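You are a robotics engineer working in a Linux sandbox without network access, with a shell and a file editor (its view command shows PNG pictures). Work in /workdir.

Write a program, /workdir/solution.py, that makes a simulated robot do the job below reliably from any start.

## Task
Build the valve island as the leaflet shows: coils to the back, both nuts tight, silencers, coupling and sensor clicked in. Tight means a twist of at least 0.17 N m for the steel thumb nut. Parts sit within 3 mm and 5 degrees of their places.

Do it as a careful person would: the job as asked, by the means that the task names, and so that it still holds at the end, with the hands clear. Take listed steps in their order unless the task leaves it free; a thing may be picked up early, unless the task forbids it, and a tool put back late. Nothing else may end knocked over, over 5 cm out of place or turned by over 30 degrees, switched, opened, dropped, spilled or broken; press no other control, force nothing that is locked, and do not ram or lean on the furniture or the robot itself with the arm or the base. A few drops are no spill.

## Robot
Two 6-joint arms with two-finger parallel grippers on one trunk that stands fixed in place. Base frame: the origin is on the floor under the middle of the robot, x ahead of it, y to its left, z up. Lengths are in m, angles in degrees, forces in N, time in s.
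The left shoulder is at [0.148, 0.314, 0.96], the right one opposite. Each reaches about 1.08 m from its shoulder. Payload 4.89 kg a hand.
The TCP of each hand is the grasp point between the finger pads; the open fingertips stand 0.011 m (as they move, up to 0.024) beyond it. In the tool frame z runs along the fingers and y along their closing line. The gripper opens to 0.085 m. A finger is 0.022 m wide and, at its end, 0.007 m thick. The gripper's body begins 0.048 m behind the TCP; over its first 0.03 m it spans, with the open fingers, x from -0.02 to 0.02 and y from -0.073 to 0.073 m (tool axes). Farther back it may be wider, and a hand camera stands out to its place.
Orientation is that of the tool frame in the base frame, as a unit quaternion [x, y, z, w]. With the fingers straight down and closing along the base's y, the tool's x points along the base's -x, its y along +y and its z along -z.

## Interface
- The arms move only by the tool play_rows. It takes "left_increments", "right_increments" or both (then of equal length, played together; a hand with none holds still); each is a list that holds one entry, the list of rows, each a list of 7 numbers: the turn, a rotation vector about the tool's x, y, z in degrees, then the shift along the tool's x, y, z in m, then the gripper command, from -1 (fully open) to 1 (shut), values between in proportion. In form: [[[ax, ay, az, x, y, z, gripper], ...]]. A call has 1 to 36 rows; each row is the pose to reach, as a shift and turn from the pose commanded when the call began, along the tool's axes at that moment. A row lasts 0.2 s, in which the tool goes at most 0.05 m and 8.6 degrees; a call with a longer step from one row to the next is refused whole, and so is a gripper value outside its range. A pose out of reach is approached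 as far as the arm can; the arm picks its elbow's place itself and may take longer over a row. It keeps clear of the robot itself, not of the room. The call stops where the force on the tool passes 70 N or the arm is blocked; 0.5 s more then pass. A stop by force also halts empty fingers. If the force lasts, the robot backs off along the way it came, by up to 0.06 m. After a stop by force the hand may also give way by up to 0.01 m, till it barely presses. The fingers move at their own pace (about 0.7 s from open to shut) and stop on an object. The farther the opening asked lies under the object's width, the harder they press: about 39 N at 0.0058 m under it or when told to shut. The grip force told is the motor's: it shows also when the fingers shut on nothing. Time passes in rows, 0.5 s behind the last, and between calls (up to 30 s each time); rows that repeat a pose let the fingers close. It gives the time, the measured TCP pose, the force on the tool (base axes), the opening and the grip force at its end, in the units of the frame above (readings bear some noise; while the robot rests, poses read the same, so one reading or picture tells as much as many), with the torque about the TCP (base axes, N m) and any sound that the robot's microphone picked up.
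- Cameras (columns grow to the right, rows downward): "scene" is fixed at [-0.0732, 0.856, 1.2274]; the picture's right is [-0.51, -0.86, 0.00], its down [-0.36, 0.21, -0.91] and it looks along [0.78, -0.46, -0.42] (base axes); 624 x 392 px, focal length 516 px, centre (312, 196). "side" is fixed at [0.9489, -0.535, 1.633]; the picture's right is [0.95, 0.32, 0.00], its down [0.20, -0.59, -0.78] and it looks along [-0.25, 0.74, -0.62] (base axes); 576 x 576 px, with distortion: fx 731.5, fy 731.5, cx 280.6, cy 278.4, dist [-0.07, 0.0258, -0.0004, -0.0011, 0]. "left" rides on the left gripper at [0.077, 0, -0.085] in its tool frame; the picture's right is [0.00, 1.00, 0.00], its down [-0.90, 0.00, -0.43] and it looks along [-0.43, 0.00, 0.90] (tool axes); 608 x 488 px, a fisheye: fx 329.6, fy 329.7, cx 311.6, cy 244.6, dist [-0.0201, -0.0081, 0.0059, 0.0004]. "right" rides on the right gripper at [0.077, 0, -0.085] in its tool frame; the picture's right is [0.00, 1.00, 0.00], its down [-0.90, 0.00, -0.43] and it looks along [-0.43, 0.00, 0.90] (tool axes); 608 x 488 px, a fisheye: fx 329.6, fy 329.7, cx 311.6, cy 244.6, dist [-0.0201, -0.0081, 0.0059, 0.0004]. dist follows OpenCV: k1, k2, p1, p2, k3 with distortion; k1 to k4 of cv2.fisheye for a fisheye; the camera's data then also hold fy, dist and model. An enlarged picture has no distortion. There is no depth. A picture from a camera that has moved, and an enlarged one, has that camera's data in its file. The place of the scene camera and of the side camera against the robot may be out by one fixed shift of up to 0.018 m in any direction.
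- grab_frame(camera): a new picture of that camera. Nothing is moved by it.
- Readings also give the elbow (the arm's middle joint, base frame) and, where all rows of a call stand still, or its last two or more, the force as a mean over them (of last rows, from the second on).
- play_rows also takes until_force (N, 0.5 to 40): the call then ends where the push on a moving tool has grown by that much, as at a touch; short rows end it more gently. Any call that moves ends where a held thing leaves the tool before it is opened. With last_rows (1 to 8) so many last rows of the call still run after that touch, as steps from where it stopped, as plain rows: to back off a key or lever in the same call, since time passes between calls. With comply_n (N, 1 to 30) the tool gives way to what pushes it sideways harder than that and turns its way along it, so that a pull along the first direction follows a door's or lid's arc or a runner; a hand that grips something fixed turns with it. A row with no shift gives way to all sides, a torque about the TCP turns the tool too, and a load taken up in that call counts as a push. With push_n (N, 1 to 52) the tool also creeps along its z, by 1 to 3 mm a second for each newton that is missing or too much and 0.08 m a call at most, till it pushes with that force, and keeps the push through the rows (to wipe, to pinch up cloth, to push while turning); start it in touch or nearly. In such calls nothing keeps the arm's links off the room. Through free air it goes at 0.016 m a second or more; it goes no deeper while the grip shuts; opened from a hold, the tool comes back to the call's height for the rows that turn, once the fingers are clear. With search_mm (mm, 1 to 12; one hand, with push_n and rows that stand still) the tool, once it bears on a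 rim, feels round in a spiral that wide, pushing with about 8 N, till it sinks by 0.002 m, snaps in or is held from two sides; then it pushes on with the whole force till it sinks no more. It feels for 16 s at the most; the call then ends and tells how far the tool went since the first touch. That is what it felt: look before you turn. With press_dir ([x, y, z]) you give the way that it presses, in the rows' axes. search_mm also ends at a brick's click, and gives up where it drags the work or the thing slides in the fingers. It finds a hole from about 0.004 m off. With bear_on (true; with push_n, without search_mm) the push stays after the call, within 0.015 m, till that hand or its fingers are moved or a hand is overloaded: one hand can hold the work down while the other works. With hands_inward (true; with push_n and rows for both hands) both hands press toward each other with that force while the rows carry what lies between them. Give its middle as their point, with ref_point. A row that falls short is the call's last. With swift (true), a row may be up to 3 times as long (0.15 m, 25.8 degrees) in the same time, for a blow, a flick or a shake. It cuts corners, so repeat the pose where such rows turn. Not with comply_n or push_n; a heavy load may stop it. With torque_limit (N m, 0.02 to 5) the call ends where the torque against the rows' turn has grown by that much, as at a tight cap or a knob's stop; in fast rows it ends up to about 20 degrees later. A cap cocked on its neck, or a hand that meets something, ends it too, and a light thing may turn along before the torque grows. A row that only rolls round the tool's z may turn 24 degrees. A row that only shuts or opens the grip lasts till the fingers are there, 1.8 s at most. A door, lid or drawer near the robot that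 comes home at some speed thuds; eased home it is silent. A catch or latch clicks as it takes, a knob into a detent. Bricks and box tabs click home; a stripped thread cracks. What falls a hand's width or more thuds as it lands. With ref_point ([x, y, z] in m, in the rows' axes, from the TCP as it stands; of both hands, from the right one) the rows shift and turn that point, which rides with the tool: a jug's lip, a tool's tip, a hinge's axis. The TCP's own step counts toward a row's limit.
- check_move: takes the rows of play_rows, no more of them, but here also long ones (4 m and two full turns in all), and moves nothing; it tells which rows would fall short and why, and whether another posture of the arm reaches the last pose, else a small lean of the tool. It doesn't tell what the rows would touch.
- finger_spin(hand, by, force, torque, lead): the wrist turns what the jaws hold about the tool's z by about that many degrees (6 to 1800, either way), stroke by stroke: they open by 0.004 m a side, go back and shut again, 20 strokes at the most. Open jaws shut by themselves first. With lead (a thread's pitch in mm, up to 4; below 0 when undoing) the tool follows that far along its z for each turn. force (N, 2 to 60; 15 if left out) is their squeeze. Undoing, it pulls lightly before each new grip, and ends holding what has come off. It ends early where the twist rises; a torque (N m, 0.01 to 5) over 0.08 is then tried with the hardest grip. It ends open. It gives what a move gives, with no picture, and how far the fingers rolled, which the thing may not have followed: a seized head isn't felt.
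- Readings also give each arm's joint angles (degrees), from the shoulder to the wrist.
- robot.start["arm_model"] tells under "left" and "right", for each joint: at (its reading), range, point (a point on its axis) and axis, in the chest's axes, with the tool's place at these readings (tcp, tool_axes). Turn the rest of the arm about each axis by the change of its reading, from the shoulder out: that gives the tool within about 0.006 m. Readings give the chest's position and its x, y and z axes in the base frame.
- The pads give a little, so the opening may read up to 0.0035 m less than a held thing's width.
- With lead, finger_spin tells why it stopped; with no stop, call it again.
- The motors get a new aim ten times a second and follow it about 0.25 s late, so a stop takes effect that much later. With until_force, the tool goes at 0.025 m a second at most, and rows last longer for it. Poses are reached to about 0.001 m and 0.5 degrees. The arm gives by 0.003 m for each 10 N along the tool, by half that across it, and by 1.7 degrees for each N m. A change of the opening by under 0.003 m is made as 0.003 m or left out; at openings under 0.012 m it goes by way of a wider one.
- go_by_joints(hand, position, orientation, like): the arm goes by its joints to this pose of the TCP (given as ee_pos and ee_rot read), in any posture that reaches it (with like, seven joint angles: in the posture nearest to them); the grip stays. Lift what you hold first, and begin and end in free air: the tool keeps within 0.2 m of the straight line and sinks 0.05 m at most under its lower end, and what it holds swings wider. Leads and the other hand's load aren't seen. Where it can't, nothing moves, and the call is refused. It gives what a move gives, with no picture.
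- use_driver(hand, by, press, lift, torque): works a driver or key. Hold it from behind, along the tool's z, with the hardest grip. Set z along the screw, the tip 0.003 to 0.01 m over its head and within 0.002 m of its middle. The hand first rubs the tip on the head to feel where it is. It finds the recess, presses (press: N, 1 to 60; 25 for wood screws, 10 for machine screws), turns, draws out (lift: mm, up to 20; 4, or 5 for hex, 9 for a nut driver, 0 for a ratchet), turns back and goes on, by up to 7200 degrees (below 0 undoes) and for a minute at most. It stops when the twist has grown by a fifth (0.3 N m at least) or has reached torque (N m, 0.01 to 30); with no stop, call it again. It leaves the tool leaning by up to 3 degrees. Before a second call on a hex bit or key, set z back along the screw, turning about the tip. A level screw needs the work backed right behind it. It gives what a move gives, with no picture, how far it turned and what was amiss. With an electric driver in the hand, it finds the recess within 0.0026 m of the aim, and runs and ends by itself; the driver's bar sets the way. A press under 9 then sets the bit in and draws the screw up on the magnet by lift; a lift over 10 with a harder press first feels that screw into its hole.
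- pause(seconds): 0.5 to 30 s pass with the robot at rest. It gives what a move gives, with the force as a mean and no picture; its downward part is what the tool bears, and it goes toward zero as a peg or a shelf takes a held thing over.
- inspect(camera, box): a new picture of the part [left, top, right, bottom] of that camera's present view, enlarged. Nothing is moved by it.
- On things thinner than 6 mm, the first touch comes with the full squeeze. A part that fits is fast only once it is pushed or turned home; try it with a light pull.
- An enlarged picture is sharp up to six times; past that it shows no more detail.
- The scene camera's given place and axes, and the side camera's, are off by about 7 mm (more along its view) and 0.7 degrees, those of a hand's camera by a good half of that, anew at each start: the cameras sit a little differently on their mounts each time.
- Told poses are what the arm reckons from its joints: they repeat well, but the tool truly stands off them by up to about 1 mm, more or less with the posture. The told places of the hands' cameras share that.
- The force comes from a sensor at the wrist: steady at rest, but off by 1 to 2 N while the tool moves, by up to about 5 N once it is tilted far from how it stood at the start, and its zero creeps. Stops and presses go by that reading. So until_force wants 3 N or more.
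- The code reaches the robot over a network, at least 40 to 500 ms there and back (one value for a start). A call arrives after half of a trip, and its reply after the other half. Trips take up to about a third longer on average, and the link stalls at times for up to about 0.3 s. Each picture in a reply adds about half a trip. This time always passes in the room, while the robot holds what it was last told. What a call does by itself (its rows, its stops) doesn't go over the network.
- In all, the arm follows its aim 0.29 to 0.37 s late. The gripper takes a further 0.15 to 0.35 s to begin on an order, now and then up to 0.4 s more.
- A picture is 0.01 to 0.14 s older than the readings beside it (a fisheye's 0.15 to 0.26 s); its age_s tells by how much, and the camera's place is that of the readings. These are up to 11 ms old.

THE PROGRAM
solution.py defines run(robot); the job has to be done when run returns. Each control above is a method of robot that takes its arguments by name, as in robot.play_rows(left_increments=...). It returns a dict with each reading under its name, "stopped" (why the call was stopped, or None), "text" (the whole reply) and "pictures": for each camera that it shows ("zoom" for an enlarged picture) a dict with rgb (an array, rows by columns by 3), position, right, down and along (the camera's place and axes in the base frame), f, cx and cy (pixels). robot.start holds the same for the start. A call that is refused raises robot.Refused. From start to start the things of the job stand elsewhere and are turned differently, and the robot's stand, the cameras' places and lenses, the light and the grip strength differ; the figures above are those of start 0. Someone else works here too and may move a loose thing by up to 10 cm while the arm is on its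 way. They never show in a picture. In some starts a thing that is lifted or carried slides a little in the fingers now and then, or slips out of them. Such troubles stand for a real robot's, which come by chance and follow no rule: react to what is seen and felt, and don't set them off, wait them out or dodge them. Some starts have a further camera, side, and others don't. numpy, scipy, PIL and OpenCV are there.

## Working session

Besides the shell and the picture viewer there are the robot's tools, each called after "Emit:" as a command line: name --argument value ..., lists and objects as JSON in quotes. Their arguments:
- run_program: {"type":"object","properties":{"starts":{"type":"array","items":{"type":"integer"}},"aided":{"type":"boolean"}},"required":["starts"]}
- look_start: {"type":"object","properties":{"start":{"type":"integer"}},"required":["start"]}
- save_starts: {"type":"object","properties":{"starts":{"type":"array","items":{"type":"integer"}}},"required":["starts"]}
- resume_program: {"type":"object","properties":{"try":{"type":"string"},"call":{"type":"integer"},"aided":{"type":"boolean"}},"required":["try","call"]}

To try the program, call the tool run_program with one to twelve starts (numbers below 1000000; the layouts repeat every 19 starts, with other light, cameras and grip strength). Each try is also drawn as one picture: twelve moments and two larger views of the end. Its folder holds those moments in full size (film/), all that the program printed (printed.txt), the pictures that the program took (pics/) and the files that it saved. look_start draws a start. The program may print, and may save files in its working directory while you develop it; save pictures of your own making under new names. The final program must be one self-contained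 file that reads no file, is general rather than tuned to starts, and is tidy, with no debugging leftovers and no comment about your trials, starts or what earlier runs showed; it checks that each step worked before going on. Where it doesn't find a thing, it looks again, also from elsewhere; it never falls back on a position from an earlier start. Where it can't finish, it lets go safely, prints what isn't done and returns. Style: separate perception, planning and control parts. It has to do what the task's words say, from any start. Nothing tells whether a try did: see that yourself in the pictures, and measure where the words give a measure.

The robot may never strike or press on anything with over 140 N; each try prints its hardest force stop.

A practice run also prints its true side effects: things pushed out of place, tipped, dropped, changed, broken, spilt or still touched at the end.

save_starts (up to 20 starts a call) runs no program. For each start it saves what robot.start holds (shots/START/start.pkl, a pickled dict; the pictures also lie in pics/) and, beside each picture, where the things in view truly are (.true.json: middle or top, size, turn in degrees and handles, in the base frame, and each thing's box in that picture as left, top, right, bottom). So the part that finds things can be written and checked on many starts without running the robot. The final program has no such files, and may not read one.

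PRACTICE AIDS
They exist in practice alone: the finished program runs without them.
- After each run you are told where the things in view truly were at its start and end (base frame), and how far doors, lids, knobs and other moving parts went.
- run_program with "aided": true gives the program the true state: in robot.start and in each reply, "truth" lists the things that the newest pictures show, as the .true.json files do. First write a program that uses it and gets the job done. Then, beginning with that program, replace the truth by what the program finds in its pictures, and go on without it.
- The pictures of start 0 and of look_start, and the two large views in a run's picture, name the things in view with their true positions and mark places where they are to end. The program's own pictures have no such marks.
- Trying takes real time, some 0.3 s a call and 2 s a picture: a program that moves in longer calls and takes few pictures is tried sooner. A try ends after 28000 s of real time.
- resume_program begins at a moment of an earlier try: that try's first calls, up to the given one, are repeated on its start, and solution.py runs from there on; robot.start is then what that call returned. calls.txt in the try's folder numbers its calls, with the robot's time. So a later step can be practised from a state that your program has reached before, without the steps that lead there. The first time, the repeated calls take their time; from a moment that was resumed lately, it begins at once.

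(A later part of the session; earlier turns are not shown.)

```bash
cd /workdir && wc -l src/*.py && cat build.py && ls dev runs | head -150
```

```text
    89 src/a_common.py
   256 src/b_shapes.py
   106 src/bb_kinds.py
   290 src/c_view.py
   282 src/d_find.py
   140 src/e_scene.py
    82 src/f_reach.py
   429 src/g_plan.py
   144 src/h_control.py
   549 src/i_job.py
  2367 total
import glob,sys
s='\n\n'.join(open(f).read() for f in sorted(glob.glob('/workdir/src/*.py')))
for f in sys.argv[1:]: s+='\n\n'+open(f).read()
open('/workdir/solution.py','w').write(s); compile(s,'solution.py','exec'); print(len(s.splitlines()),'lines')
dev:
all.txt
cal0.py
cal1.py
col.py
conv.py
det.py
drop.py
e1.py
edit.py
filt.py
geo0.py
geo1.py
geo2.py
grip0.py
leaf.py
lib.py
log.py
mem.py
mkresume.py
names.py
plan.py
r1.py
spoil.py
t1.py
t10.py
t11.py
t12.py
t13.py
t14.py
t15.py
t16.py
t17.py
t18.py
t19.py
t2.py
t20.py
t21.py
t22.py
t23.py
t24.py
t25.py
t26.py
t27.py
t28.py
t29.py
t3.py
t30.py
t31.py
t32.py
t33.py
t4.py
t5.py
t6.py
t7.py
t8.py
t9.py
x0.py
x1.py
x_rest.py

runs:
002_start0
003_start0
004_start0
005_start0
006_start1
006_start4
006_start6
006_start9
007_start1
007_start4
007_start6
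007_start9
008_start190
008_start192
008_start193
008_start195
008_start197
008_start198
008_start200
008_start201
008_start202
008_start203
009_start0
010_start0
010_start3
011_start3
011_start6
012_start1008
012_start1009
012_start1011
012_start1012
012_start1014
012_start1015
012_start1016
012_start1020
012_start1021
012_start1022
012_start1023
012_start1024
013_start1008
013_start1009
013_start1011
013_start1016
013_start1021
013_start1022
013_start1023
013_start1025
014_start1008
014_start1009
014_start1011
014_start1016
014_start1021
014_start1022
014_start1023
014_start1025
015_start1021
016_start1012
016_start1013
016_start1014
016_start1017
016_start1018
016_start1019
016_start1021
016_start1024
017_start1017
018_start1995
018_start1996
018_start1997
018_start1998
018_start2003
018_start2004
018_start2008
018_start2011
```

```bash
cd /workdir && cat src/a_common.py src/b_shapes.py src/bb_kinds.py
```

```text
"""Builds the valve island of the leaflet with the left arm.

The file has five parts: shapes (what the kit and the hand look like), perception (fits the shapes
to pictures), planning (reach, clearance, grasps), control (moves the arm) and the job itself.
Poses are 4 x 4 matrices in the base frame; lengths are in metres unless marked as MM.
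"""
from copy import copy
from dataclasses import dataclass, replace
from functools import cached_property, lru_cache

import cv2
import numpy as np
from scipy import ndimage
from scipy.optimize import least_squares
from scipy.spatial.transform import Rotation

MM = 0.001
DEG = np.pi / 180
UP = np.array([0.0, 0.0, 1.0])


class Trouble(Exception):
    """A step did not work out."""


# What a step can end in: trouble on the bench, or pictures and readings that the sums can make nothing of.
FAILURES = (Trouble, ArithmeticError, LookupError, TypeError, ValueError, cv2.error)


def unit(v):
    v = np.asarray(v, float)
    return v / np.maximum(np.linalg.norm(v, axis=-1, keepdims=True), 1e-12)


def frame(position=(0, 0, 0), rotation=None):
    pose = np.eye(4)
    pose[:3, 3] = position
    if rotation is not None:
        pose[:3, :3] = rotation
    return pose


def at_mm(x=0.0, y=0.0, z=0.0):
    return frame(np.array([x, y, z]) * MM)


def turn(axis, degrees):
    vector = np.eye(3)["xyz".index(axis)] * degrees * DEG
    return frame(rotation=cv2.Rodrigues(vector)[0])


def twist(six):
    return frame(six[:3], cv2.Rodrigues(np.asarray(six[3:6], float))[0])


def inverse(pose):
    return frame(-pose[:3, :3].T @ pose[:3, 3], pose[:3, :3].T)


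def carry(pose, points):
    return np.asarray(points, float) @ pose[:3, :3].T + pose[:3, 3]


def shifted(pose, by):
    return frame(by) @ pose


def rotvec(pose):
    return Rotation.from_matrix(pose[:3, :3]).as_rotvec()


def gap(a, b):
    """Distance and angle (degrees) between two poses."""
    step = inverse(a) @ b
    return np.linalg.norm(step[:3, 3]), np.linalg.norm(rotvec(step)) / DEG


def blend(a, b, share):
    step = inverse(a) @ b
    return a @ twist(np.r_[step[:3, 3], rotvec(step)] * share)


def angle_between(a, b):
    return np.arccos(np.clip(unit(a) @ unit(b), -1, 1)) / DEG


def heading(pose, axis=0):
    """The compass direction (degrees) of one of the pose's axes."""
    return np.arctan2(pose[1, axis], pose[0, axis]) / DEG
# ======================================================================================
# Shapes
# ======================================================================================

class Solid:
    """A convex prism or cone along z, given in MM.

    top and side are names from COLOURS; drawn tells how plainly the edges below a coloured top show.
    """

    def __init__(self, outline, z0, z1, top=None, side=None, taper=1.0, smooth=False, holes=(), drawn=1.0):
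        outline = np.asarray(outline, float) * MM
        middle = outline.mean(0)
        self.low = np.c_[outline, np.full(len(outline), z0 * MM)]
        self.high = np.c_[middle + (outline - middle) * taper, np.full(len(outline), z1 * MM)]
        self.top, self.side, self.smooth, self.drawn = top, side, smooth, drawn
        self.holes = np.reshape(holes, (-1, 3)) * MM
        self.normals = unit(np.cross(np.roll(self.low, -1, 0) - self.low, self.high - self.low))
        self.planes = np.vstack([np.c_[self.normals, -np.sum(self.normals * self.low, 1)],
                                 [0, 0, 1, -z1 * MM], [0, 0, -1, z0 * MM]])
        self.corners = np.vstack([self.low, self.high])
        self.centre = (self.corners.max(0) + self.corners.min(0)) / 2
        self.half = np.ptp(self.corners, axis=0) / 2

    @cached_property
    def wire(self):
        """Points along the edges, close enough to follow them through a fisheye."""
        ends = [(ring, np.roll(ring, 1, 0)) for ring in (self.low, self.high)] + [(self.low, self.high)]
        return np.vstack([np.linspace(a, b, 2 + int(np.abs(a - b).max() / 0.03)).reshape(-1, 3) for a, b in ends])

    def distance(self, points):
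        """Signed distance of the points from the solid's bounding box or cylinder."""
        d = np.abs(points - self.centre)
        if len(self.low) > 4:
            d = np.stack([np.hypot(d[..., 0], d[..., 1]) - self.half[:2].max(), d[..., 2] - self.half[2]], -1)
        else:
            d = d - self.half
        return np.linalg.norm(np.maximum(d, 0), axis=-1) + np.minimum(d.max(-1), 0)

    def edge_samples(self, step):
        """Rows of: point, tangent, the normals of both faces, whether the edge is sharp, weighted length."""
        rows = []

        def line(a, b, one, other, sharp):
            length, weight = np.linalg.norm(b - a), 1 if other is UP and self.top else self.drawn
            count = max(1, round(length / step))
            for share in (np.arange(count) + 0.5) / count:
                rows.append(np.r_[a + (b - a) * share, (b - a) / length, one, other, sharp, weight * length / count])

        for i, normal in enumerate(self.normals):
            line(self.low[i], self.high[i], normal, self.normals[i - 1], not self.smooth)
            for ring, face in ((self.low, -UP), (self.high, UP)):
                line(ring[i], ring[(i + 1) % len(ring)], normal, face, True)
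        for x, y, radius in self.holes:
            for ring, face in ((self.low, -UP), (self.high, UP)):
                rim = np.c_[circle(radius, 16) + [x, y], np.full(16, ring[0, 2])]
                for i in range(16):
                    rows.append(np.r_[rim[i], unit(rim[(i + 1) % 16] - rim[i - 1]), face, face, 1, step])
        return rows

    def face_samples(self, step):
        """Tuples of: point, normal, area, colour."""
        rows = []
        for i, normal in enumerate(self.normals):
            j = (i + 1) % len(self.low)
            width, height = np.linalg.norm(self.low[j] - self.low[i]), 2 * self.half[2]
            across, along = max(1, round(width / step)), max(1, round(height / step))
            for a in (np.arange(across) + 0.5) / across:
                foot, head = self.low[i] * (1 - a) + self.low[j] * a, self.high[i] * (1 - a) + self.high[j] * a
                for b in (np.arange(along) + 0.5) / along:
                    rows.append((foot * (1 - b) + head * b, normal, width * height / across / along, self.side))
        counts = np.maximum(2, np.round(2 * self.half[:2] / step)).astype(int)
        xs, ys = (c + h * ((2 * np.arange(n) + 1) / n - 1) for c, h, n in zip(self.centre, self.half, counts))
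        for ring, face in ((self.low, -UP), (self.high, UP)):
            for point in (np.array([x, y, ring[0, 2]]) for x in xs for y in ys):
                inside = (self.planes[:-2] @ np.r_[point, 1] < -0.5 * MM).all()
                if inside and all(np.hypot(*(point[:2] - hole[:2])) > hole[2] + MM for hole in self.holes):
                    rows.append((point, face, 4 * self.half[0] * self.half[1] / counts.prod(), self.top))
        return rows


def circle(radius, corners):
    angles = np.arange(corners) * 2 * np.pi / corners
    return radius * np.c_[np.cos(angles), np.sin(angles)]


def box(x0, x1, y0, y1, z0, z1, top=None, side=None, **more):
    return Solid([(x0, y0), (x1, y0), (x1, y1), (x0, y1)], z0, z1, top, side, **more)


def rod(radius, z0, z1, top=None, side=None, at=(0, 0), corners=24, **more):
    return Solid(circle(radius, corners) + at, z0, z1, top, side, smooth=corners > 12, **more)


class Shape:
    """A rigid thing made of solids. A shiny one mirrors the bench, and shows its colour only where it faces up."""

    def __init__(self, solids, step=2 * MM, shiny=False):
        self.solids, self.step, self.shiny = solids, step, shiny
        self.corners = np.vstack([s.corners for s in solids])
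        self.centre = (self.corners.max(0) + self.corners.min(0)) / 2
        self.radius = np.linalg.norm(self.corners - self.centre, axis=1).max()
        size = np.ptp(self.corners, axis=0)
        self.is_round = all(len(s.low) > 4 for s in solids)
        self.ends = self.centre + np.outer((-0.35, 0.35), size * (size == size.max()))

    @cached_property
    def _edges(self):
        return np.array([row for s in self.solids if s.drawn for row in s.edge_samples(self.step)])

    @cached_property
    def _faces(self):
        return [np.array(column) for column in zip(*(r for s in self.solids for r in s.face_samples(2 * self.step)))]

    @cached_property
    def skin(self):
        """Points all over the surface."""
        return np.vstack([self._faces[0], self.corners])

    @cached_property
    def swatches(self):
        """A sparse set of points, normals and colours from the coloured outer faces."""
        points, normals, areas, colours = self._faces
        shares = areas * colours.astype(bool) * (self.distance(points + normals * MM) > 0.5 * MM)
        chosen = np.random.default_rng(0).choice(len(points), 160, p=shares / shares.sum())
        return points[chosen], normals[chosen], colours[chosen]

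    def distance(self, points):
        return np.min([s.distance(points) for s in self.solids], axis=0)

    def hides(self, points, eye):
        """Which of the points the shape covers as seen from the eye (all in the shape's frame)."""
        hidden = np.zeros(len(points), bool)
        for solid in self.solids:
            outside = points @ solid.planes[:, :3].T + solid.planes[:, 3] + 0.1 * MM
            slope = (eye - points) @ solid.planes[:, :3].T
            crossing = -outside / np.where(np.abs(slope) < 1e-12, 1e-12, slope)
            enter = np.where(slope <= -1e-12, crossing, 0).max(1)
            leave = np.where(slope > -1e-12, crossing, 1).min(1)
            hidden |= np.maximum(enter, 0) < np.minimum(leave, 1)
        return hidden

    def edges(self, eye):
        """Points, tangents and lengths of the edge pieces that show from the eye."""
        e = self._edges
        one, other = (np.sum(e[:, k:k + 3] * (eye - e[:, :3]), 1) > 0 for k in (6, 9))
        e = e[(one != other) | (one & other & (e[:, 12] > 0))]
        e = e[~self.hides(e[:, :3], eye)]
        return e[:, :3], e[:, 3:6], e[:, 13]

    def faces(self, eye, up):
        """Points, seen areas and colours of the coloured face pieces that show from the eye."""
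        points, normals, areas, colours = self._faces
        facing = np.sum(normals * unit(eye - points), 1)
        keep = np.flatnonzero((facing > 0.15) & colours.astype(bool) & (normals @ up > (0.4 if self.shiny else -2)))
        keep = keep[~self.hides(points[keep], eye)]
        return points[keep], (areas * facing)[keep], colours[keep]


# The manifold's frame: the middle of its top face, x from the air inlet to the exhaust, y to the back.
STATIONS = (-67.5, -22.5, 22.5, 67.5)
STUDS = (-108, 108)
PORTS = {"sensor": (-142.5, 22, 4.3), "coupling": (-142.5, -22, 7.4),
         "back silencer": (142.5, 22, 5.4), "front silencer": (142.5, -22, 5.4)}
BENCH = -34
STEM = 13
SEAT_DEPTH = 11.8
STUD_TOP = 64
PIN_TOP = 14

MANIFOLD = Shape(
    [box(-161.6, 161.6, -40, 40, -0.01, 0, "pale", holes=[(x, 0, 4.2) for x in STATIONS] + list(PORTS.values())),
     box(-161.6, 161.6, -40, 40, -26, 0, drawn=0),
     box(-164, 164, -57.5, 57.5, BENCH, -26, "black", drawn=0)]
    + [rod(3, 0, STUD_TOP, at=(x, 0), corners=14, drawn=0) for x in STUDS]
    + [rod(3, 0, PIN_TOP, at=(x, y), corners=14, drawn=0) for x in STATIONS for y in (-22, 22)], step=5 * MM)

ISLAND = box(-162, 162, -40, 50, BENCH, STUD_TOP)
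RACK = (-19.5, -140, BENCH + 14)

# The gasket rack and the two empty holders are screwed to the bench round the manifold.
FIXTURES = Shape(
    [box(*plan, BENCH, BENCH + height, "pale") for *plan, height in (
        (-118, 79, -160, -120, 3), *((x - 6, x + 6, -160, -120, 14) for x in (-97.5, -45.5, 6.5, 58.5)),
        (-298, -203, 55, 93, 17), (-313, -188, 55, 93, 3), (200, 290, 74, 112, 17), (185, 305, 74, 112, 3))], step=4 * MM)

# The leaflet's frame lies in its leaning face, at the middle of the lower edge. It stands on a flat foot.
LEAFLET = Shape([box(-210, 210, 0, 0.01, 0, 305, None, "pale"), box(-210, 210, 0.5, 5, 0, 305, "pale", drawn=0),
                 box(-130, 130, 5, 110, 0, 305, drawn=0)], step=14 * MM)
LEAFLET_FOOT = Shape([box(-210, 210, 2, 145, -1, 2, "pale", drawn=0)], step=14 * MM)
LEAFLET_LEAN = 20.5

# The swing clamp kit at the left end of the bench belongs to another job.
OTHER_KIT = Shape(
    [box(*plan, BENCH, BENCH + height, colour) for *plan, height, colour in (
        (-432, -408, -163, -90, 14, "red"), (-580, -461, -81, -41, 3, "pale"), (-566, -476, -81, -41, 18, "pale"),
        (-580, -461, 9, 49, 3, "pale"), (-566, -476, 9, 49, 40, "pale"))]
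    + [rod(radius, BENCH, BENCH + height, colour, at=(x, y)) for x, y, radius, height, colour in (
        (-420, -81, 16.5, 14, "red"), (-534, -143, 14, 25, "black"), (-496, -61, 10, 41, "yellow"),
        (-545, -61, 10, 41, "blue"), (-496, 29, 9, 66, "orange"), (-545, 29, 11, 56, "pale"))], step=4 * MM)

# The other job's leaflet and clamp, and the wall behind the bench.
OTHER_LEAFLET = box(-900, -478, 150, 350, BENCH, BENCH + 290)
SURROUNDINGS = Shape([OTHER_LEAFLET, box(-900, -610, -120, 20, BENCH, BENCH + 130),
                      box(-900, 700, 350, 400, BENCH, 900)])
WORKTOP = (-520, 364, -222, 292)

GASKET = Shape([box(-11, 11, -31, 31, 0, 4, "orange", "orange", holes=[(0, -22, 3.6), (0, 0, 5), (0, 22, 3.6)])])
BAR = Shape([box(-122, 122, -9, 9, 0, 10, "black", "black", holes=[(x, 0, 3.8) for x in STUDS])], step=3 * MM)
NUT = Shape([rod(12.5, 4, 16, "pale", "pale", corners=12, holes=[(0, 0, 3.6)], drawn=0.3),
             rod(8.7, 0, 4, "pale", holes=[(0, 0, 3.6)], drawn=0.3)], step=1.5 * MM, shiny=True)


def valve_shape(colour):
    return Shape([box(-10.9, 10.9, -30.9, 30.9, 0, 14, drawn=0.3), box(-10.6, 10.6, -30.6, 30.6, 14, 33.8, colour, colour),
                  box(-9.6, 9.6, -25.2, -17.2, 33.7, 34.05, "pale", drawn=0.1),
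                  box(-9.7, 9.7, 31, 49.5, 5.3, 39.7, "black", "black", drawn=0.6),
                  rod(2.5, 39.7, 40.7, "pale", at=(0, 40.3), corners=14, drawn=0.1)])


def fitting_shape(stem, hexagon, head, with_hexagon):
    """A push-in fitting. Without the hexagon's edges it looks the same however it is turned."""
    radius, top, colour = hexagon
    return Shape([rod(stem - 1, 0, 1.2, drawn=0), rod(stem, 1.2, STEM, None, colour, drawn=0.5),
                  rod(radius, STEM, top, None, colour, corners=6, drawn=float(with_hexagon)), *head],
                 step=1.5 * MM, shiny=colour is None)


SILENCER = (4.9, (9, 16.5, "brass"), [rod(8, 16.5, 39, None, "brass"), rod(8, 39, 42, "brass", "brass", taper=0.75)])
SENSOR = (3.9, (11, 17.5, "brass"), [rod(10.5, 17.5, 41, None, "black"), rod(10.5, 41, 44, "black", "black", taper=0.81)])
COUPLING = (6.9, (11.5, 19.3, None), [rod(9.5, 19.3, 38, "pale", "pale", holes=[(0, 0, 5.5)])])


FULL_OPENING = 0.085
HAND_CAMERA = box(37, 100, -15, 15, -128, -84)


def fingertip(opening):
    """How far the fingertips stand beyond the TCP: the fingers swing forward as they close."""
    return np.sqrt(0.05715 ** 2 - (opening / 2 - 0.0055) ** 2) - 0.0329


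@lru_cache(maxsize=None)
def hand_shape(opening_mm, with_camera=True):
    """The gripper in the tool frame."""
    tip, w = fingertip(opening_mm * MM) / MM, opening_mm / 2
    solids = [box(-16, 16, -42, 42, -103, -49), rod(38, -160, -103), box(-56, -36, -15, 15, -123, -84)]
    for s in (-1, 1):
        for half_width, y0, y1, z0, z1 in ((11, w, w + 7, tip - 38, tip), (7, w + 7, w + 13.5, tip - 42, tip - 6),
                                           (15, w + 1, w + 15, tip - 52, tip - 38),
                                           (14, w + 13, w + 32, tip - 60, tip - 43),
                                           (20, 6, w + 12, -84, tip - 52),
                                           (14, w + 20, max(w + 33, 45 + w / 2), tip - 75, tip - 58),
                                           (14, 30, 64 + w / 4, -96, tip - 75)):
            solids.append(box(-half_width, half_width, *sorted((s * y0, s * y1)), z0, z1))
    return Shape(solids + [HAND_CAMERA] * with_camera)
@dataclass(eq=False)
class Pinch:
    """A way to hold a part: the closing line, the width along it, and points midway between the faces held."""
    across: np.ndarray
    width: float
    face: np.ndarray
    cost: float = 0.0


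def pinch(across, width, xs, ys, zs, cost=0.0):
    axes = [np.arange(low, high + 0.01, 1.0) for low, high in (xs, ys, zs)]
    return Pinch(unit(across), width * MM, np.stack(np.meshgrid(*axes), -1).reshape(-1, 3) * MM, cost)


def round_pinches(width, z0, z1, step=15):
    return [pinch(turn("z", angle)[:3, 0], width, (0, 0), (0, 0), (z0, z1)) for angle in range(0, 180, step)]


@dataclass(eq=False)
class Kind:
    """What the parts of one kind share."""
    name: str
    count: int
    shape: Shape
    colour: str                 # the colour that it is spotted by
    pinches: list
    depth: float                # how far (MM) the fingers should reach over it
    falls: list                 # turns from upright to the other ways it can lie
    twins: list                 # turns about its middle that leave it the same
    lean: float = 32.0          # how far the hand may lean while it sets the part in
    offset: float = 0.0         # how far (MM) from its middle, towards the camera, it is best held
    detailed: Shape = None      # with the edges that tell how a round part is turned
    lookalikes: tuple = ()      # moves after which it looks nearly the same
    slants: tuple = ()          # turns from upright in which it is let go so that it falls flat

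    @cached_property
    def rests(self):
        """Poses in which it lies on the plane z = 0, upright first."""
        return [self.resting(tilt) for tilt in [np.eye(4), *self.falls]]

    @cached_property
    def releases(self):
        """Poses in which it can be let go on the plane z = 0, the more upright ones first."""
        return sorted([*self.rests, *map(self.resting, self.slants)], key=lambda rest: -round(rest[2, 2], 1))

    def resting(self, tilt):
        pose = tilt @ frame(-self.shape.centre)
        return shifted(pose, -UP * carry(pose, self.shape.corners)[:, 2].min())

    @cached_property
    def symmetries(self):
        return [frame(self.shape.centre) @ twin @ frame(-self.shape.centre) for twin in [np.eye(4), *self.twins]]

    def patch(self, rest):
        """The middle and the size of the patch of its colour that it shows from above."""
        corners = carry(rest, np.vstack([s.corners for s in self.shape.solids if self.colour in (s.top, s.side)]))
        low, high = corners.min(0), corners.max(0)
        return low + (high - low) * [0.5, 0.5, 0.8], (high - low)[:2]

    def doubts(self, rest):
        """Turns about the patch's middle that the patch alone leaves open."""
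        size = self.patch(rest)[1]
        if self.shape is GASKET:
            return [np.eye(4), *(turn("y", a) for a in (-42, -22, 22, 42)), *(turn("x", a) for a in (-24, -12, 12, 24))]
        if self.shape is BAR or (self.shape.is_round and abs(rest[2, 2]) > 0.9):
            return [np.eye(4)]
        if size.max() > 1.7 * size.min():
            return [turn("z", half + yaw) for half in (0, 180) for yaw in (-26, -13, 0, 13, 26)]
        return [turn("z", yaw) for yaw in range(0, 360, 20)]

    def righted(self, pose):
        """Of the poses that look the same, the most upright."""
        return max((pose @ symmetry for symmetry in self.symmetries), key=lambda twin: round(twin[2, 2], 3))


def valve(colour):
    pinches = [pinch((1, 0, 0), 21.4, (0, 0), (-30, 30), (1, 33)), pinch((0, 1, 0), 80.4, (-9, 9), (9.3, 9.3), (6, 33), 6),
               pinch((0, 0, 1), 33.8, (-10, 10), (-30, 18), (16.9, 16.9), 2)]
    falls = [turn("y", 90), turn("y", -90), turn("x", 90), turn("x", -90), turn("x", 185)]
    return Kind(f"{colour} valve", 1, valve_shape(colour), colour, pinches, 18, falls, [])


def fitting(name, count, spec, colour, width, head):
    twins = [turn("z", angle) for angle in range(60, 360, 60)]
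    return Kind(name, count, fitting_shape(*spec, False), colour, round_pinches(width, *head), 17,
                [turn("x", 90), turn("x", 180)], twins, lean=50, detailed=fitting_shape(*spec, True))


FLAT_TWINS = [turn("z", 180), turn("x", 180), turn("y", 180)]
VALVES = [valve(colour) for colour in ("blue", "red", "yellow", "green")]
GASKETS = Kind("gasket", 4, GASKET, "orange",
               [pinch((1, 0, 0), 22, (0, 0), (-30, 30), (0, 4)), pinch((0, 1, 0), 62, (-10, 10), (0, 0), (0, 4), 1),
                pinch((0, 0, 1), 4, (-11, 11), (-30, 30), (2, 2))],
               4, [], FLAT_TWINS, slants=(turn("y", 50), turn("y", -50)))
BARS = Kind("hold-down bar", 1, BAR, "black",
            [pinch((0, 1, 0), 18, (-60, 60), (0, 0), (0, 10)), pinch((0, 0, 1), 10, (-60, 60), (-9, 9), (5, 5))],
            10, [turn("x", 90)], FLAT_TWINS, lean=25, offset=18, slants=(turn("x", 50), turn("x", -50)))
NUTS = Kind("thumb nut", 2, NUT, "pale", round_pinches(24.4, 4, 16), 12,
            [turn("x", 90) @ turn("z", 15), turn("x", 180)], [turn("z", angle) for angle in (90, 180, 270)],
            lean=1, lookalikes=(at_mm(z=20) @ turn("x", 180),))
SILENCERS = fitting("silencer", 2, SILENCER, "brass", 16, (17, 39))
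SENSORS = fitting("sensor", 1, SENSOR, "black", 21, (18, 41))
COUPLINGS = fitting("coupling", 1, COUPLING, "pale", 19, (20, 38))

# The order in which they are looked for: the plain ones come last, when much of the picture is accounted for.
KINDS = [*VALVES, GASKETS, BARS, SILENCERS, SENSORS, COUPLINGS, NUTS]
```

```bash
cd /workdir && cat src/c_view.py src/e_scene.py
```

```text
# ======================================================================================
# Perception: pictures, and shapes fitted to them
# ======================================================================================

BENCH_COLOUR = np.array([85, 108, 96])

# The ranges of View.chroma that count as each colour.
COLOURS = {
    "black": ((-0.10, 0.15), (-0.10, 0.15), (-9, -0.30)),
    "pale": ((-0.06, 0.12), (-0.11, 0.05), (-0.45, 9)),
    "brass": ((-0.03, 0.35), (-1.10, -0.45), (-9, 9)),
    "yellow": ((0.05, 0.32), (-2.50, -0.70), (-9, 9)),
    "orange": ((0.40, 0.85), (-0.65, -0.26), (-9, 9)),
    "red": ((0.50, 2.00), (-0.18, 0.10), (-9, 9)),
    "green": ((-2.00, -0.42), (-1.00, -0.25), (-9, 9)),
    "blue": ((-1.00, -0.15), (0.30, 1.50), (-9, 9)),
}
LOOKALIKES = {"pale": "black", "brass": "yellow", "orange": "red", "red": "orange"}


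class Camera:
    """Where a camera sits on its carrier, and its colour balance; both are refined during the job."""

    def __init__(self, mount):
        self.mount = mount
        self.gains = np.ones(3, np.float32)


def told_camera_pose(picture):
    axes = np.column_stack([picture["right"], picture["down"], picture["along"]])
    return frame(picture["position"], Rotation.from_matrix(axes).as_matrix())


def sample(image, uv):
    """The image's values at pixel places of any shape; zero outside."""
    flat = uv.reshape(-1, 2).astype(np.float32)
    grid = np.pad(flat, ((0, -len(flat) % 1024 + 1024), (0, 0))).reshape(-1, 1024, 2)
    values = cv2.remap(image, grid, None, cv2.INTER_LINEAR, borderMode=cv2.BORDER_CONSTANT)
    return values.reshape(-1, *image.shape[2:])[:len(flat)].reshape(*uv.shape[:-1], *image.shape[2:])


def ramp(x, zero, one):
    return np.clip((x - zero) / (one - zero), 0, 1)


class View:
    """One picture, taken by a camera whose carrier (the tool, or the room) had the given pose."""

    def __init__(self, picture, camera, carrier, opening=None):
        self.picture, self.camera, self.carrier, self.opening = picture, camera, carrier, opening
        self.rgb = np.asarray(picture["rgb"])
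        self.f = picture["f"]
        self._maps = {}

    @property
    def pose(self):
        return self.carrier @ self.camera.mount

    @property
    def eye(self):
        return self.pose[:3, 3]

    @property
    def hand(self):
        return hand_shape(round(self.opening / MM), with_camera=False)

    def pixels(self, local):
        """Pixel places of points given in the camera's frame."""
        flat = local[..., :2] / np.maximum(local[..., 2:], 1e-4)
        if self.picture.get("model") == "fisheye":
            radius = np.maximum(np.linalg.norm(flat, axis=-1, keepdims=True), 1e-9)
            theta = np.arctan(radius)
            flat = flat / radius * theta * (1 + sum(k * theta ** (2 * i + 2) for i, k in enumerate(self.picture["dist"])))
        return flat * self.f + [self.picture["cx"], self.picture["cy"]]

    def project(self, points):
        return self.pixels(carry(inverse(self.pose), points))

    def scale(self, point):
        """Pixels to the metre at that point."""
        return self.f / np.linalg.norm(point - self.eye)

    def shows(self, point):
        """Whether the point is in the picture and not behind the hand."""
        return carry(inverse(self.pose), point)[2] > 0.02 and sample(self.clear, self.project(point[None]))[0] > 0.5

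    def silhouette(self, solids, pose):
        mask = np.zeros(self.rgb.shape[:2], np.uint8)
        to_camera = inverse(self.pose) @ pose
        for solid in solids:
            local = carry(to_camera, solid.wire)
            local = local[local[:, 2] > 0.15 * np.linalg.norm(local, axis=1)]
            if len(local) > 2:
                cv2.fillConvexPoly(mask, cv2.convexHull(self.pixels(local).round().astype(np.int32)), 1)
        return mask

    @cached_property
    def inside(self):
        mask = np.zeros(self.rgb.shape[:2], np.float32)
        mask[4:-4, 4:-4] = ndimage.maximum_filter(self.rgb.max(2), 5)[4:-4, 4:-4] > 0
        return ndimage.minimum_filter(mask, 5)

    @cached_property
    def clear(self):
        """One where the picture shows the room and not the hand itself."""
        if self.opening is None:
            return self.inside
        hand = self.silhouette(self.hand.solids, self.carrier)
        return self.inside * (1 - ndimage.maximum_filter(hand, 1 + 2 * round(self.f * 0.02)))

    @cached_property
    def tones(self):
        return cv2.GaussianBlur(np.log(self.rgb.astype(np.float32) + 25), (0, 0), 0.9)

    def directions(self, level):
        """Edge directions (as doubled angles, of length one on a clear edge) of the picture shrunk by 2 ** level."""
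        if level not in self._maps:
            small = self.tones
            for _ in range(level):
                small = cv2.pyrDown(small)
            small = cv2.GaussianBlur(small, (0, 0), 0.6)
            gx, gy = (cv2.Sobel(small, cv2.CV_32F, *order) / 2.6 for order in ((1, 0), (0, 1)))
            xx, yy, xy = (gx * gx).sum(2), (gy * gy).sum(2), (gx * gy).sum(2)
            self._maps[level] = np.dstack([xx - yy, 2 * xy]) / (xx + yy + 0.2 ** 2)[..., None]
        return self._maps[level]

    def likeness(self, name):
        """How much each pixel looks like the named colour, from 0 to 255."""
        if name not in self._maps:
            limits = zip(self.chroma(), COLOURS[name], (0.07, 0.07, 0.2))
            shares = [ramp(np.minimum(x - low, high - x), -soft, 0) for x, (low, high), soft in limits]
            self._maps[name] = (255 * np.min(shares, 0)).astype(np.uint8)
        return self._maps[name]

    def chroma(self):
        """Logarithms of red over green and of blue over green, and of the brightness against the bench's."""
        balanced = cv2.GaussianBlur(self.rgb.astype(np.float32), (0, 0), 1.0) * self.camera.gains
        r, g, b = logs = np.moveaxis(np.log(balanced + 8), 2, 0)
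        return r - g, b - g, logs.max(0) - np.float32(np.log(BENCH_COLOUR[1] + 8))

    def edge_offsets(self, uv, normals, reach):
        """How far along each normal the nearest clear edge lies (pixels), and how clear it is."""
        steps = np.arange(-reach - 1, reach + 2)
        along = normals[:, ::-1] * [1, -1]
        profile = sum(sample(self.tones, (uv + k * along)[:, None] + steps[:, None] * normals[:, None])
                      for k in (-1.5, 0, 1.5)) / 3
        slope = np.linalg.norm(profile[:, 2:] - profile[:, :-2], axis=2)
        peaks = (slope[:, 1:-1] >= slope[:, 2:]) & (slope[:, 1:-1] > slope[:, :-2])
        merit = peaks * slope[:, 1:-1] / (slope[:, 1:-1] + 0.25) * np.exp(-(steps[2:-2] / reach) ** 2)
        best, rows = merit.argmax(1), np.arange(len(uv))
        before, peak, after = (slope[rows, best + k] for k in range(3))
        between = 0.5 * (before - after) / np.minimum(before - 2 * peak + after, -1e-6)
        clearness = ramp(peak, 0.03, 0.12) * (merit.max(1) > 0)
        return steps[2:-2][best] + np.clip(between, -0.5, 0.5), clearness


def uncovered(view, shape, pose, points, covers):
    """Which of the shape's points are not hidden by any of the covers, which are pairs of shape and pose."""
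    keep = np.ones(len(points), bool)
    sight = np.linspace(carry(pose, shape.centre), view.eye, 40)
    for cover, cover_pose in covers:
        back = inverse(cover_pose)
        if np.linalg.norm(carry(back, sight) - cover.centre, axis=1).min() < cover.radius + shape.radius + 5 * MM:
            keep &= ~cover.hides(carry(back @ pose, points), carry(back, view.eye))
    return keep


def outline(view, shape, pose, covers=()):
    """The shape's edges as the view should show them: points in the shape's frame, pixels, normals, lengths."""
    edges = shape.edges(carry(inverse(pose), view.eye))
    keep = uncovered(view, shape, pose, edges[0], covers)
    points, tangents, lengths = (column[keep] for column in edges)
    uv = view.project(carry(pose, points))
    along = (view.project(carry(pose, points + tangents * 1e-4)) - uv) / 1e-4
    return points, uv, unit(along)[:, ::-1] * [1, -1], lengths * np.linalg.norm(along, axis=1)


@dataclass
class EdgeMatch:
    """Points of a shape and the picture edges that were found for them."""
    view: View
    points: np.ndarray
    normals: np.ndarray
    found: np.ndarray
    weights: np.ndarray
    expected: float

    def misses(self, pose):
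        return np.sum((self.view.project(carry(pose, self.points)) - self.found) * self.normals, 1)


def match_edges(view, shape, pose, reach, covers=(), held=False):
    """Looks for the shape's edges within reach (metres) of where they should be, but not behind the covers."""
    points, uv, normals, lengths = outline(view, shape, pose, covers)
    keep = sample(view.inside if held else view.clear, uv) > 0.99
    scale = view.scale(carry(pose, shape.centre))
    offsets, clearness = view.edge_offsets(uv[keep], normals[keep], max(3, round(reach * scale)))
    shares = np.minimum(lengths[keep] / scale / shape.step, 1)
    return EdgeMatch(view, points[keep], normals[keep], uv[keep] + offsets[:, None] * normals[keep],
                     clearness * shares, shares.sum())


@dataclass
class Fit:
    pose: np.ndarray
    support: float      # the share of the expected edges that the pictures show there
    colour: float       # the share of the expected colours that they show there
    seen: float         # how many times over all the pictures together had it in view

    @property
    def rating(self):
        return self.support * min(1.0, 0.1 + 1.2 * self.colour) * min(1.0, self.seen / 0.8)


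def refine(shape, pose, views, spread, reaches=(3 * MM, 2 * MM, MM, 0.5 * MM), prior=None, axes=None, **options):
    """Moves the shape onto the pictures' edges.

    spread tells how far it may leave the prior pose: along the three axes (MM) and about them (degrees).
    """
    prior = pose if prior is None else prior
    pivot = frame(carry(prior, shape.centre), None if axes is None else axes[:3, :3])
    relative = inverse(pivot) @ prior
    sigma = np.asarray(spread, float) * ([MM] * 3 + [DEG] * 3)
    start = inverse(pivot) @ pose @ inverse(relative)
    state = np.r_[start[:3, 3], rotvec(start)]

    def posed(six):
        return pivot @ twist(six) @ relative

    for reach in np.repeat(reaches, 2):
        matches = [match_edges(view, shape, posed(state), reach, **options) for view in views]
        scales = np.concatenate([np.full(len(m.points), m.view.scale(pivot[:3, 3])) for m in matches])
        weights = np.concatenate([m.weights for m in matches])

        def misses(six):
            return np.concatenate([m.misses(posed(six)) for m in matches])

        miss = misses(state)
        slopes = np.stack([(misses(state + step) - miss) / 1e-5 for step in np.eye(6) * 1e-5], 1)
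        noise = np.hypot(0.7, 0.2 * MM * scales)
        change = np.zeros(6)
        for width in (1.0, 0.6, 0.4, 0.3):
            w = weights / noise ** 2 / (1 + ((miss + slopes @ change) / np.maximum(width * reach * scales, 0.8)) ** 2) ** 2
            change = np.linalg.solve(slopes.T * w @ slopes / 4 + np.diag(sigma ** -2),
                                     -slopes.T * w @ miss / 4 - state / sigma ** 2)
        state = state + change
    close = np.abs(miss + slopes @ change) < np.maximum(1.0, 0.45 * MM * scales)
    expected = sum(m.expected for m in matches)
    agreeing, seen = sum(colour_scores(view, shape, posed(state), np.zeros((1, 3)), **options) for view in views)[:, 0]
    colour = (agreeing + 5 * MM ** 2) / (seen + 5 * MM ** 2)
    whole = np.mean([np.minimum(shape.edges(carry(inverse(pose), view.eye))[2] / shape.step, 1).sum() for view in views])
    return Fit(posed(state), (weights * close).sum() / max(expected, 1), colour, expected / whole)


def edge_scores(view, shape, pose, shifts, blur, covers=(), held=False):
    """For each shift of the shape: the length (metres) of its edges that agree with the picture's, and that in view."""
    to_camera, scale = inverse(view.pose), view.scale(carry(pose, shape.centre))
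    points, _, normals, lengths = outline(view, shape, pose, covers)
    uv = view.pixels(carry(to_camera @ pose, points) + (shifts @ to_camera[:3, :3].T)[:, None])
    level = int(np.clip(np.round(np.log2(blur * scale / 1.3)), 0, 4))
    doubled = np.c_[normals[:, 0] ** 2 - normals[:, 1] ** 2, 2 * normals[:, 0] * normals[:, 1]]
    weights = sample(view.inside if held else view.clear, uv) * lengths / scale
    agreement = np.sum(sample(view.directions(level), uv / 2 ** level) * doubled, 2)
    return np.array([(weights * agreement).sum(1), weights.sum(1)])


def colour_scores(view, shape, pose, shifts, covers=(), held=False):
    """For each shift of the shape: the area of its coloured faces that shows their colour, and that in view."""
    to_camera = inverse(view.pose)
    faces = shape.faces(carry(inverse(pose), view.eye), pose[2, :3])
    keep = uncovered(view, shape, pose, faces[0], covers)
    points, areas, names = (column[keep] for column in faces)
    uv = view.pixels(carry(to_camera @ pose, points) + (shifts @ to_camera[:3, :3].T)[:, None])
    weights = sample(view.inside if held else view.clear, uv) * areas
    agreement = np.zeros_like(weights)
    for name in set(names):
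        agreement[:, names == name] = sample(view.likeness(name), uv[:, names == name]) / 255
    return np.array([(weights * agreement).sum(1), weights.sum(1)])


def share_of(scores):
    agreeing, seen = sum(scores)
    return agreeing / np.maximum(seen, 0.6 * seen.max() + 1e-12)


def best_shift(shape, pose, views, shifts, blur, **options):
    """The merit and the pose of the shift at which edges and colours agree best with the pictures."""
    edge = share_of(edge_scores(view, shape, pose, shifts, blur, **options) for view in views)
    merit = edge + 0.7 * share_of(colour_scores(view, shape, pose, shifts, **options) for view in views)
    return merit.max(), shifted(pose, shifts[merit.argmax()])
@dataclass(eq=False)
class Place:
    """Where a part belongs, in the manifold's frame."""
    name: str
    kind: Kind
    pose: np.ndarray
    entry: float        # how far (MM) above that it first meets its pins, stud or port
    slack: float = 2.5  # how far (MM) above that it may come to bear when it is lowered


@dataclass(eq=False)
class Part:
    kind: Kind
    pose: np.ndarray = None         # None while it is lost or in the hand
    place: Place = None             # set once it is built in
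    last_seen: np.ndarray = None
    set_aside: bool = False
    gap: float = 0.0                # how far it stands above its seat

    def lose(self):
        if self.pose is not None:
            self.pose, self.last_seen, self.set_aside = None, carry(self.pose, self.kind.shape.centre), False


class Scene:
    """What is known about the bench."""

    def __init__(self, manifold, leaflet):
        self.manifold, self.leaflet = manifold, leaflet
        self.leaflet_moved = False
        self.parts = [Part(kind) for kind in KINDS for _ in range(kind.count)]
        self.leads = {}         # for each kind, the fits of the last search that were too poor to count
        self.refuted = []       # kinds and spots where a close look showed no such part
        self.misses = []        # tool poses in which the fingers failed to take a part

    def things(self, without=None):
        """Pairs of shape and pose; the manifold is the first."""
        parts = [(p.kind.shape, p.pose) for p in self.parts if p.pose is not None and p is not without]
        return [(MANIFOLD, self.manifold), (FIXTURES, self.manifold), (OTHER_KIT, self.manifold),
                (LEAFLET, self.leaflet), (LEAFLET_FOOT, self.leaflet @ turn("x", LEAFLET_LEAN)), *parts]

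    def lost(self, kind):
        return [part for part in self.parts if part.kind is kind and part.pose is None]

    def loose(self, kind):
        return [part for part in self.parts if part.kind is kind and part.pose is not None and not part.place]

    def all_loose(self):
        return [part for kind in KINDS for part in self.loose(kind)]

    def refutations(self, kind, pose):
        centre = carry(pose, kind.shape.centre)
        return sum(other is kind and np.linalg.norm(spot - centre) < 15 * MM for other, spot in self.refuted)

    def search(self, views, bounds=WORKTOP, floors=(BENCH, BENCH + 12)):
        """Looks in the views for the lost parts: for those that plainly stand upright first, then lying in any way."""
        top = TopView(views, self.manifold, bounds)
        for thorough, least in ((False, 0.6), (True, 0.45)):
            for kind in KINDS:
                lost, known = self.lost(kind), self.things()
                if lost:
                    fits = self.candidates(kind, top, floors, known, len(lost), thorough)
                    fits = [fit for fit in fits if self.refutations(kind, fit.pose) < 2]
                    self.leads[kind] = [fit for fit in fits if 0.2 < fit.rating <= least]
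                    for part, fit in zip(lost, fits):
                        if fit.rating > least:
                            part.pose, part.last_seen = kind.righted(fit.pose), None
                        dbg("search", kind.name, thorough, f"{fit.rating:.2f}", desc(inverse(self.manifold) @ fit.pose)) if fit.rating < 0.6 or len(floors) > 2 or thorough else None

    def candidates(self, kind, top, floors, known, count, thorough=True):
        """Fits of parts of the kind, best first. The less usual ways to lie count only if they fit plainly better."""
        upright = resting_fits(kind, kind.rests[:1], top, floors, known, count + 3 * thorough)
        found = distinct(kind, upright, self.manifold, known)
        for fits in (resting_fits(kind, kind.rests[1:], top, floors, known, count),
                     tumbled_fits(kind, top, floors, known, count)):
            if thorough and sum(fit.rating > 0.75 for fit in found) < count:
                others = [replace(fit, support=0.93 * fit.support) for fit in fits]
                found = distinct(kind, found + others, self.manifold, known)
        return found

    def recheck(self, views):
        """Follows the loose parts that have shifted a little, and gives up those that are plainly gone."""
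        for part in self.all_loose():
            centre = carry(part.pose, part.kind.shape.centre)
            near = [view for view in views if view.shows(centre) and view.scale(centre) > 0.9 / MM]
            if len(near) > 1:
                fit = fit_part(part.kind, [part.pose], near, self.things(part), reach=6 * MM)
                dbg("recheck", part.kind.name, f"{fit.rating:.2f} seen {fit.seen:.1f}", gap(fit.pose, part.pose)) if fit.rating < 0.6 or gap(fit.pose, part.pose)[0] > 3 * MM else None
                if fit.rating > 0.6:
                    part.pose = fit.pose
                elif fit.seen > 1.2 and fit.rating < 0.35:
                    part.lose()

    def measure(self, part, views):
        """The fit of a part in close views. If it is a poor one, the part may lie another way up."""
        kind, others = part.kind, self.things(part)

        def floating(pose):
            return support_gap(kind.shape, pose, self.manifold, others)

        def merit(fit):
            return fit.rating * (1 - 0.5 * ramp(abs(floating(fit.pose)), 1.2 * MM, 3.7 * MM))

        def settled(pose):
            tilt = 0.3 if is_level(pose) else 3
            start = shifted(pose, -UP * floating(pose))
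            return refine(kind.shape, start, views, (6, 6, 0.05, tilt, tilt, 5), covers=others)

        fits = [fit_part(kind, [part.pose], views, others, reach=6 * MM)]
        if fits[0].rating < 0.7 and views:
            placed = carry(inverse(self.manifold) @ part.pose, kind.shape.corners) / MM
            (x0, y0, floor), (x1, y1, _) = placed.min(0) - [30, 30, 0], placed.max(0) + 30
            fits += self.candidates(kind, TopView(views, self.manifold, (x0, x1, y0, y1)), [floor], others, 1)
        fits = [max(fits, key=lambda fit: fit.rating)]
        fits += [fit_part(kind, [fits[0].pose @ move], views, others, reach=3 * MM) for move in kind.lookalikes]
        fit = max(fits, key=merit)
        if views and abs(floating(fit.pose)) > 1.2 * MM:
            fit = max(fit, settled(fit.pose), settled(part.pose), key=merit)
        fit.pose = kind.righted(with_hexagon(kind, fit.pose, views, others) if kind.detailed else fit.pose)
        return fit

    def measure_placed(self, part, views):
        """The fit of a part that its pins, stud or port keep from going sideways: seated, unless it plainly is not."""
        shape, others, shifts = part.kind.shape, self.things(part), np.outer(np.arange(-2, 16, 0.5), UP * MM)
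        seated, raised = (refine(shape, start, views, (0.6, 0.6, 2, 3, 3, 1), (1.5 * MM, MM, 0.5 * MM), covers=others)
                          for start in (part.pose, best_shift(shape, part.pose, views, shifts, 0.7 * MM, covers=others)[1]))
        return raised if raised.rating > seated.rating + 0.06 else seated


def leaflet_steps():
    """The places in the order of the leaflet."""
    def port(name, kind):
        return Place(name, kind, at_mm(*PORTS[name][:2], -SEAT_DEPTH) @ turn("z", 30), SEAT_DEPTH, 7)

    return [*(Place(f"gasket {i + 1}", GASKETS, at_mm(x), PIN_TOP) for i, x in enumerate(STATIONS)),
            *(Place(kind.name, kind, at_mm(x, 0, 4), PIN_TOP - 4) for kind, x in zip(VALVES, STATIONS)),
            port("back silencer", SILENCERS), port("front silencer", SILENCERS),
            port("sensor", SENSORS), port("coupling", COUPLINGS),
            Place("hold-down bar", BARS, at_mm(0, 0, 38), STUD_TOP - 38),
            *(Place(f"{side} nut", NUTS, at_mm(x, 0, 48), STUD_TOP - 48, 9) for side, x in zip(("left", "right"), STUDS))]
```

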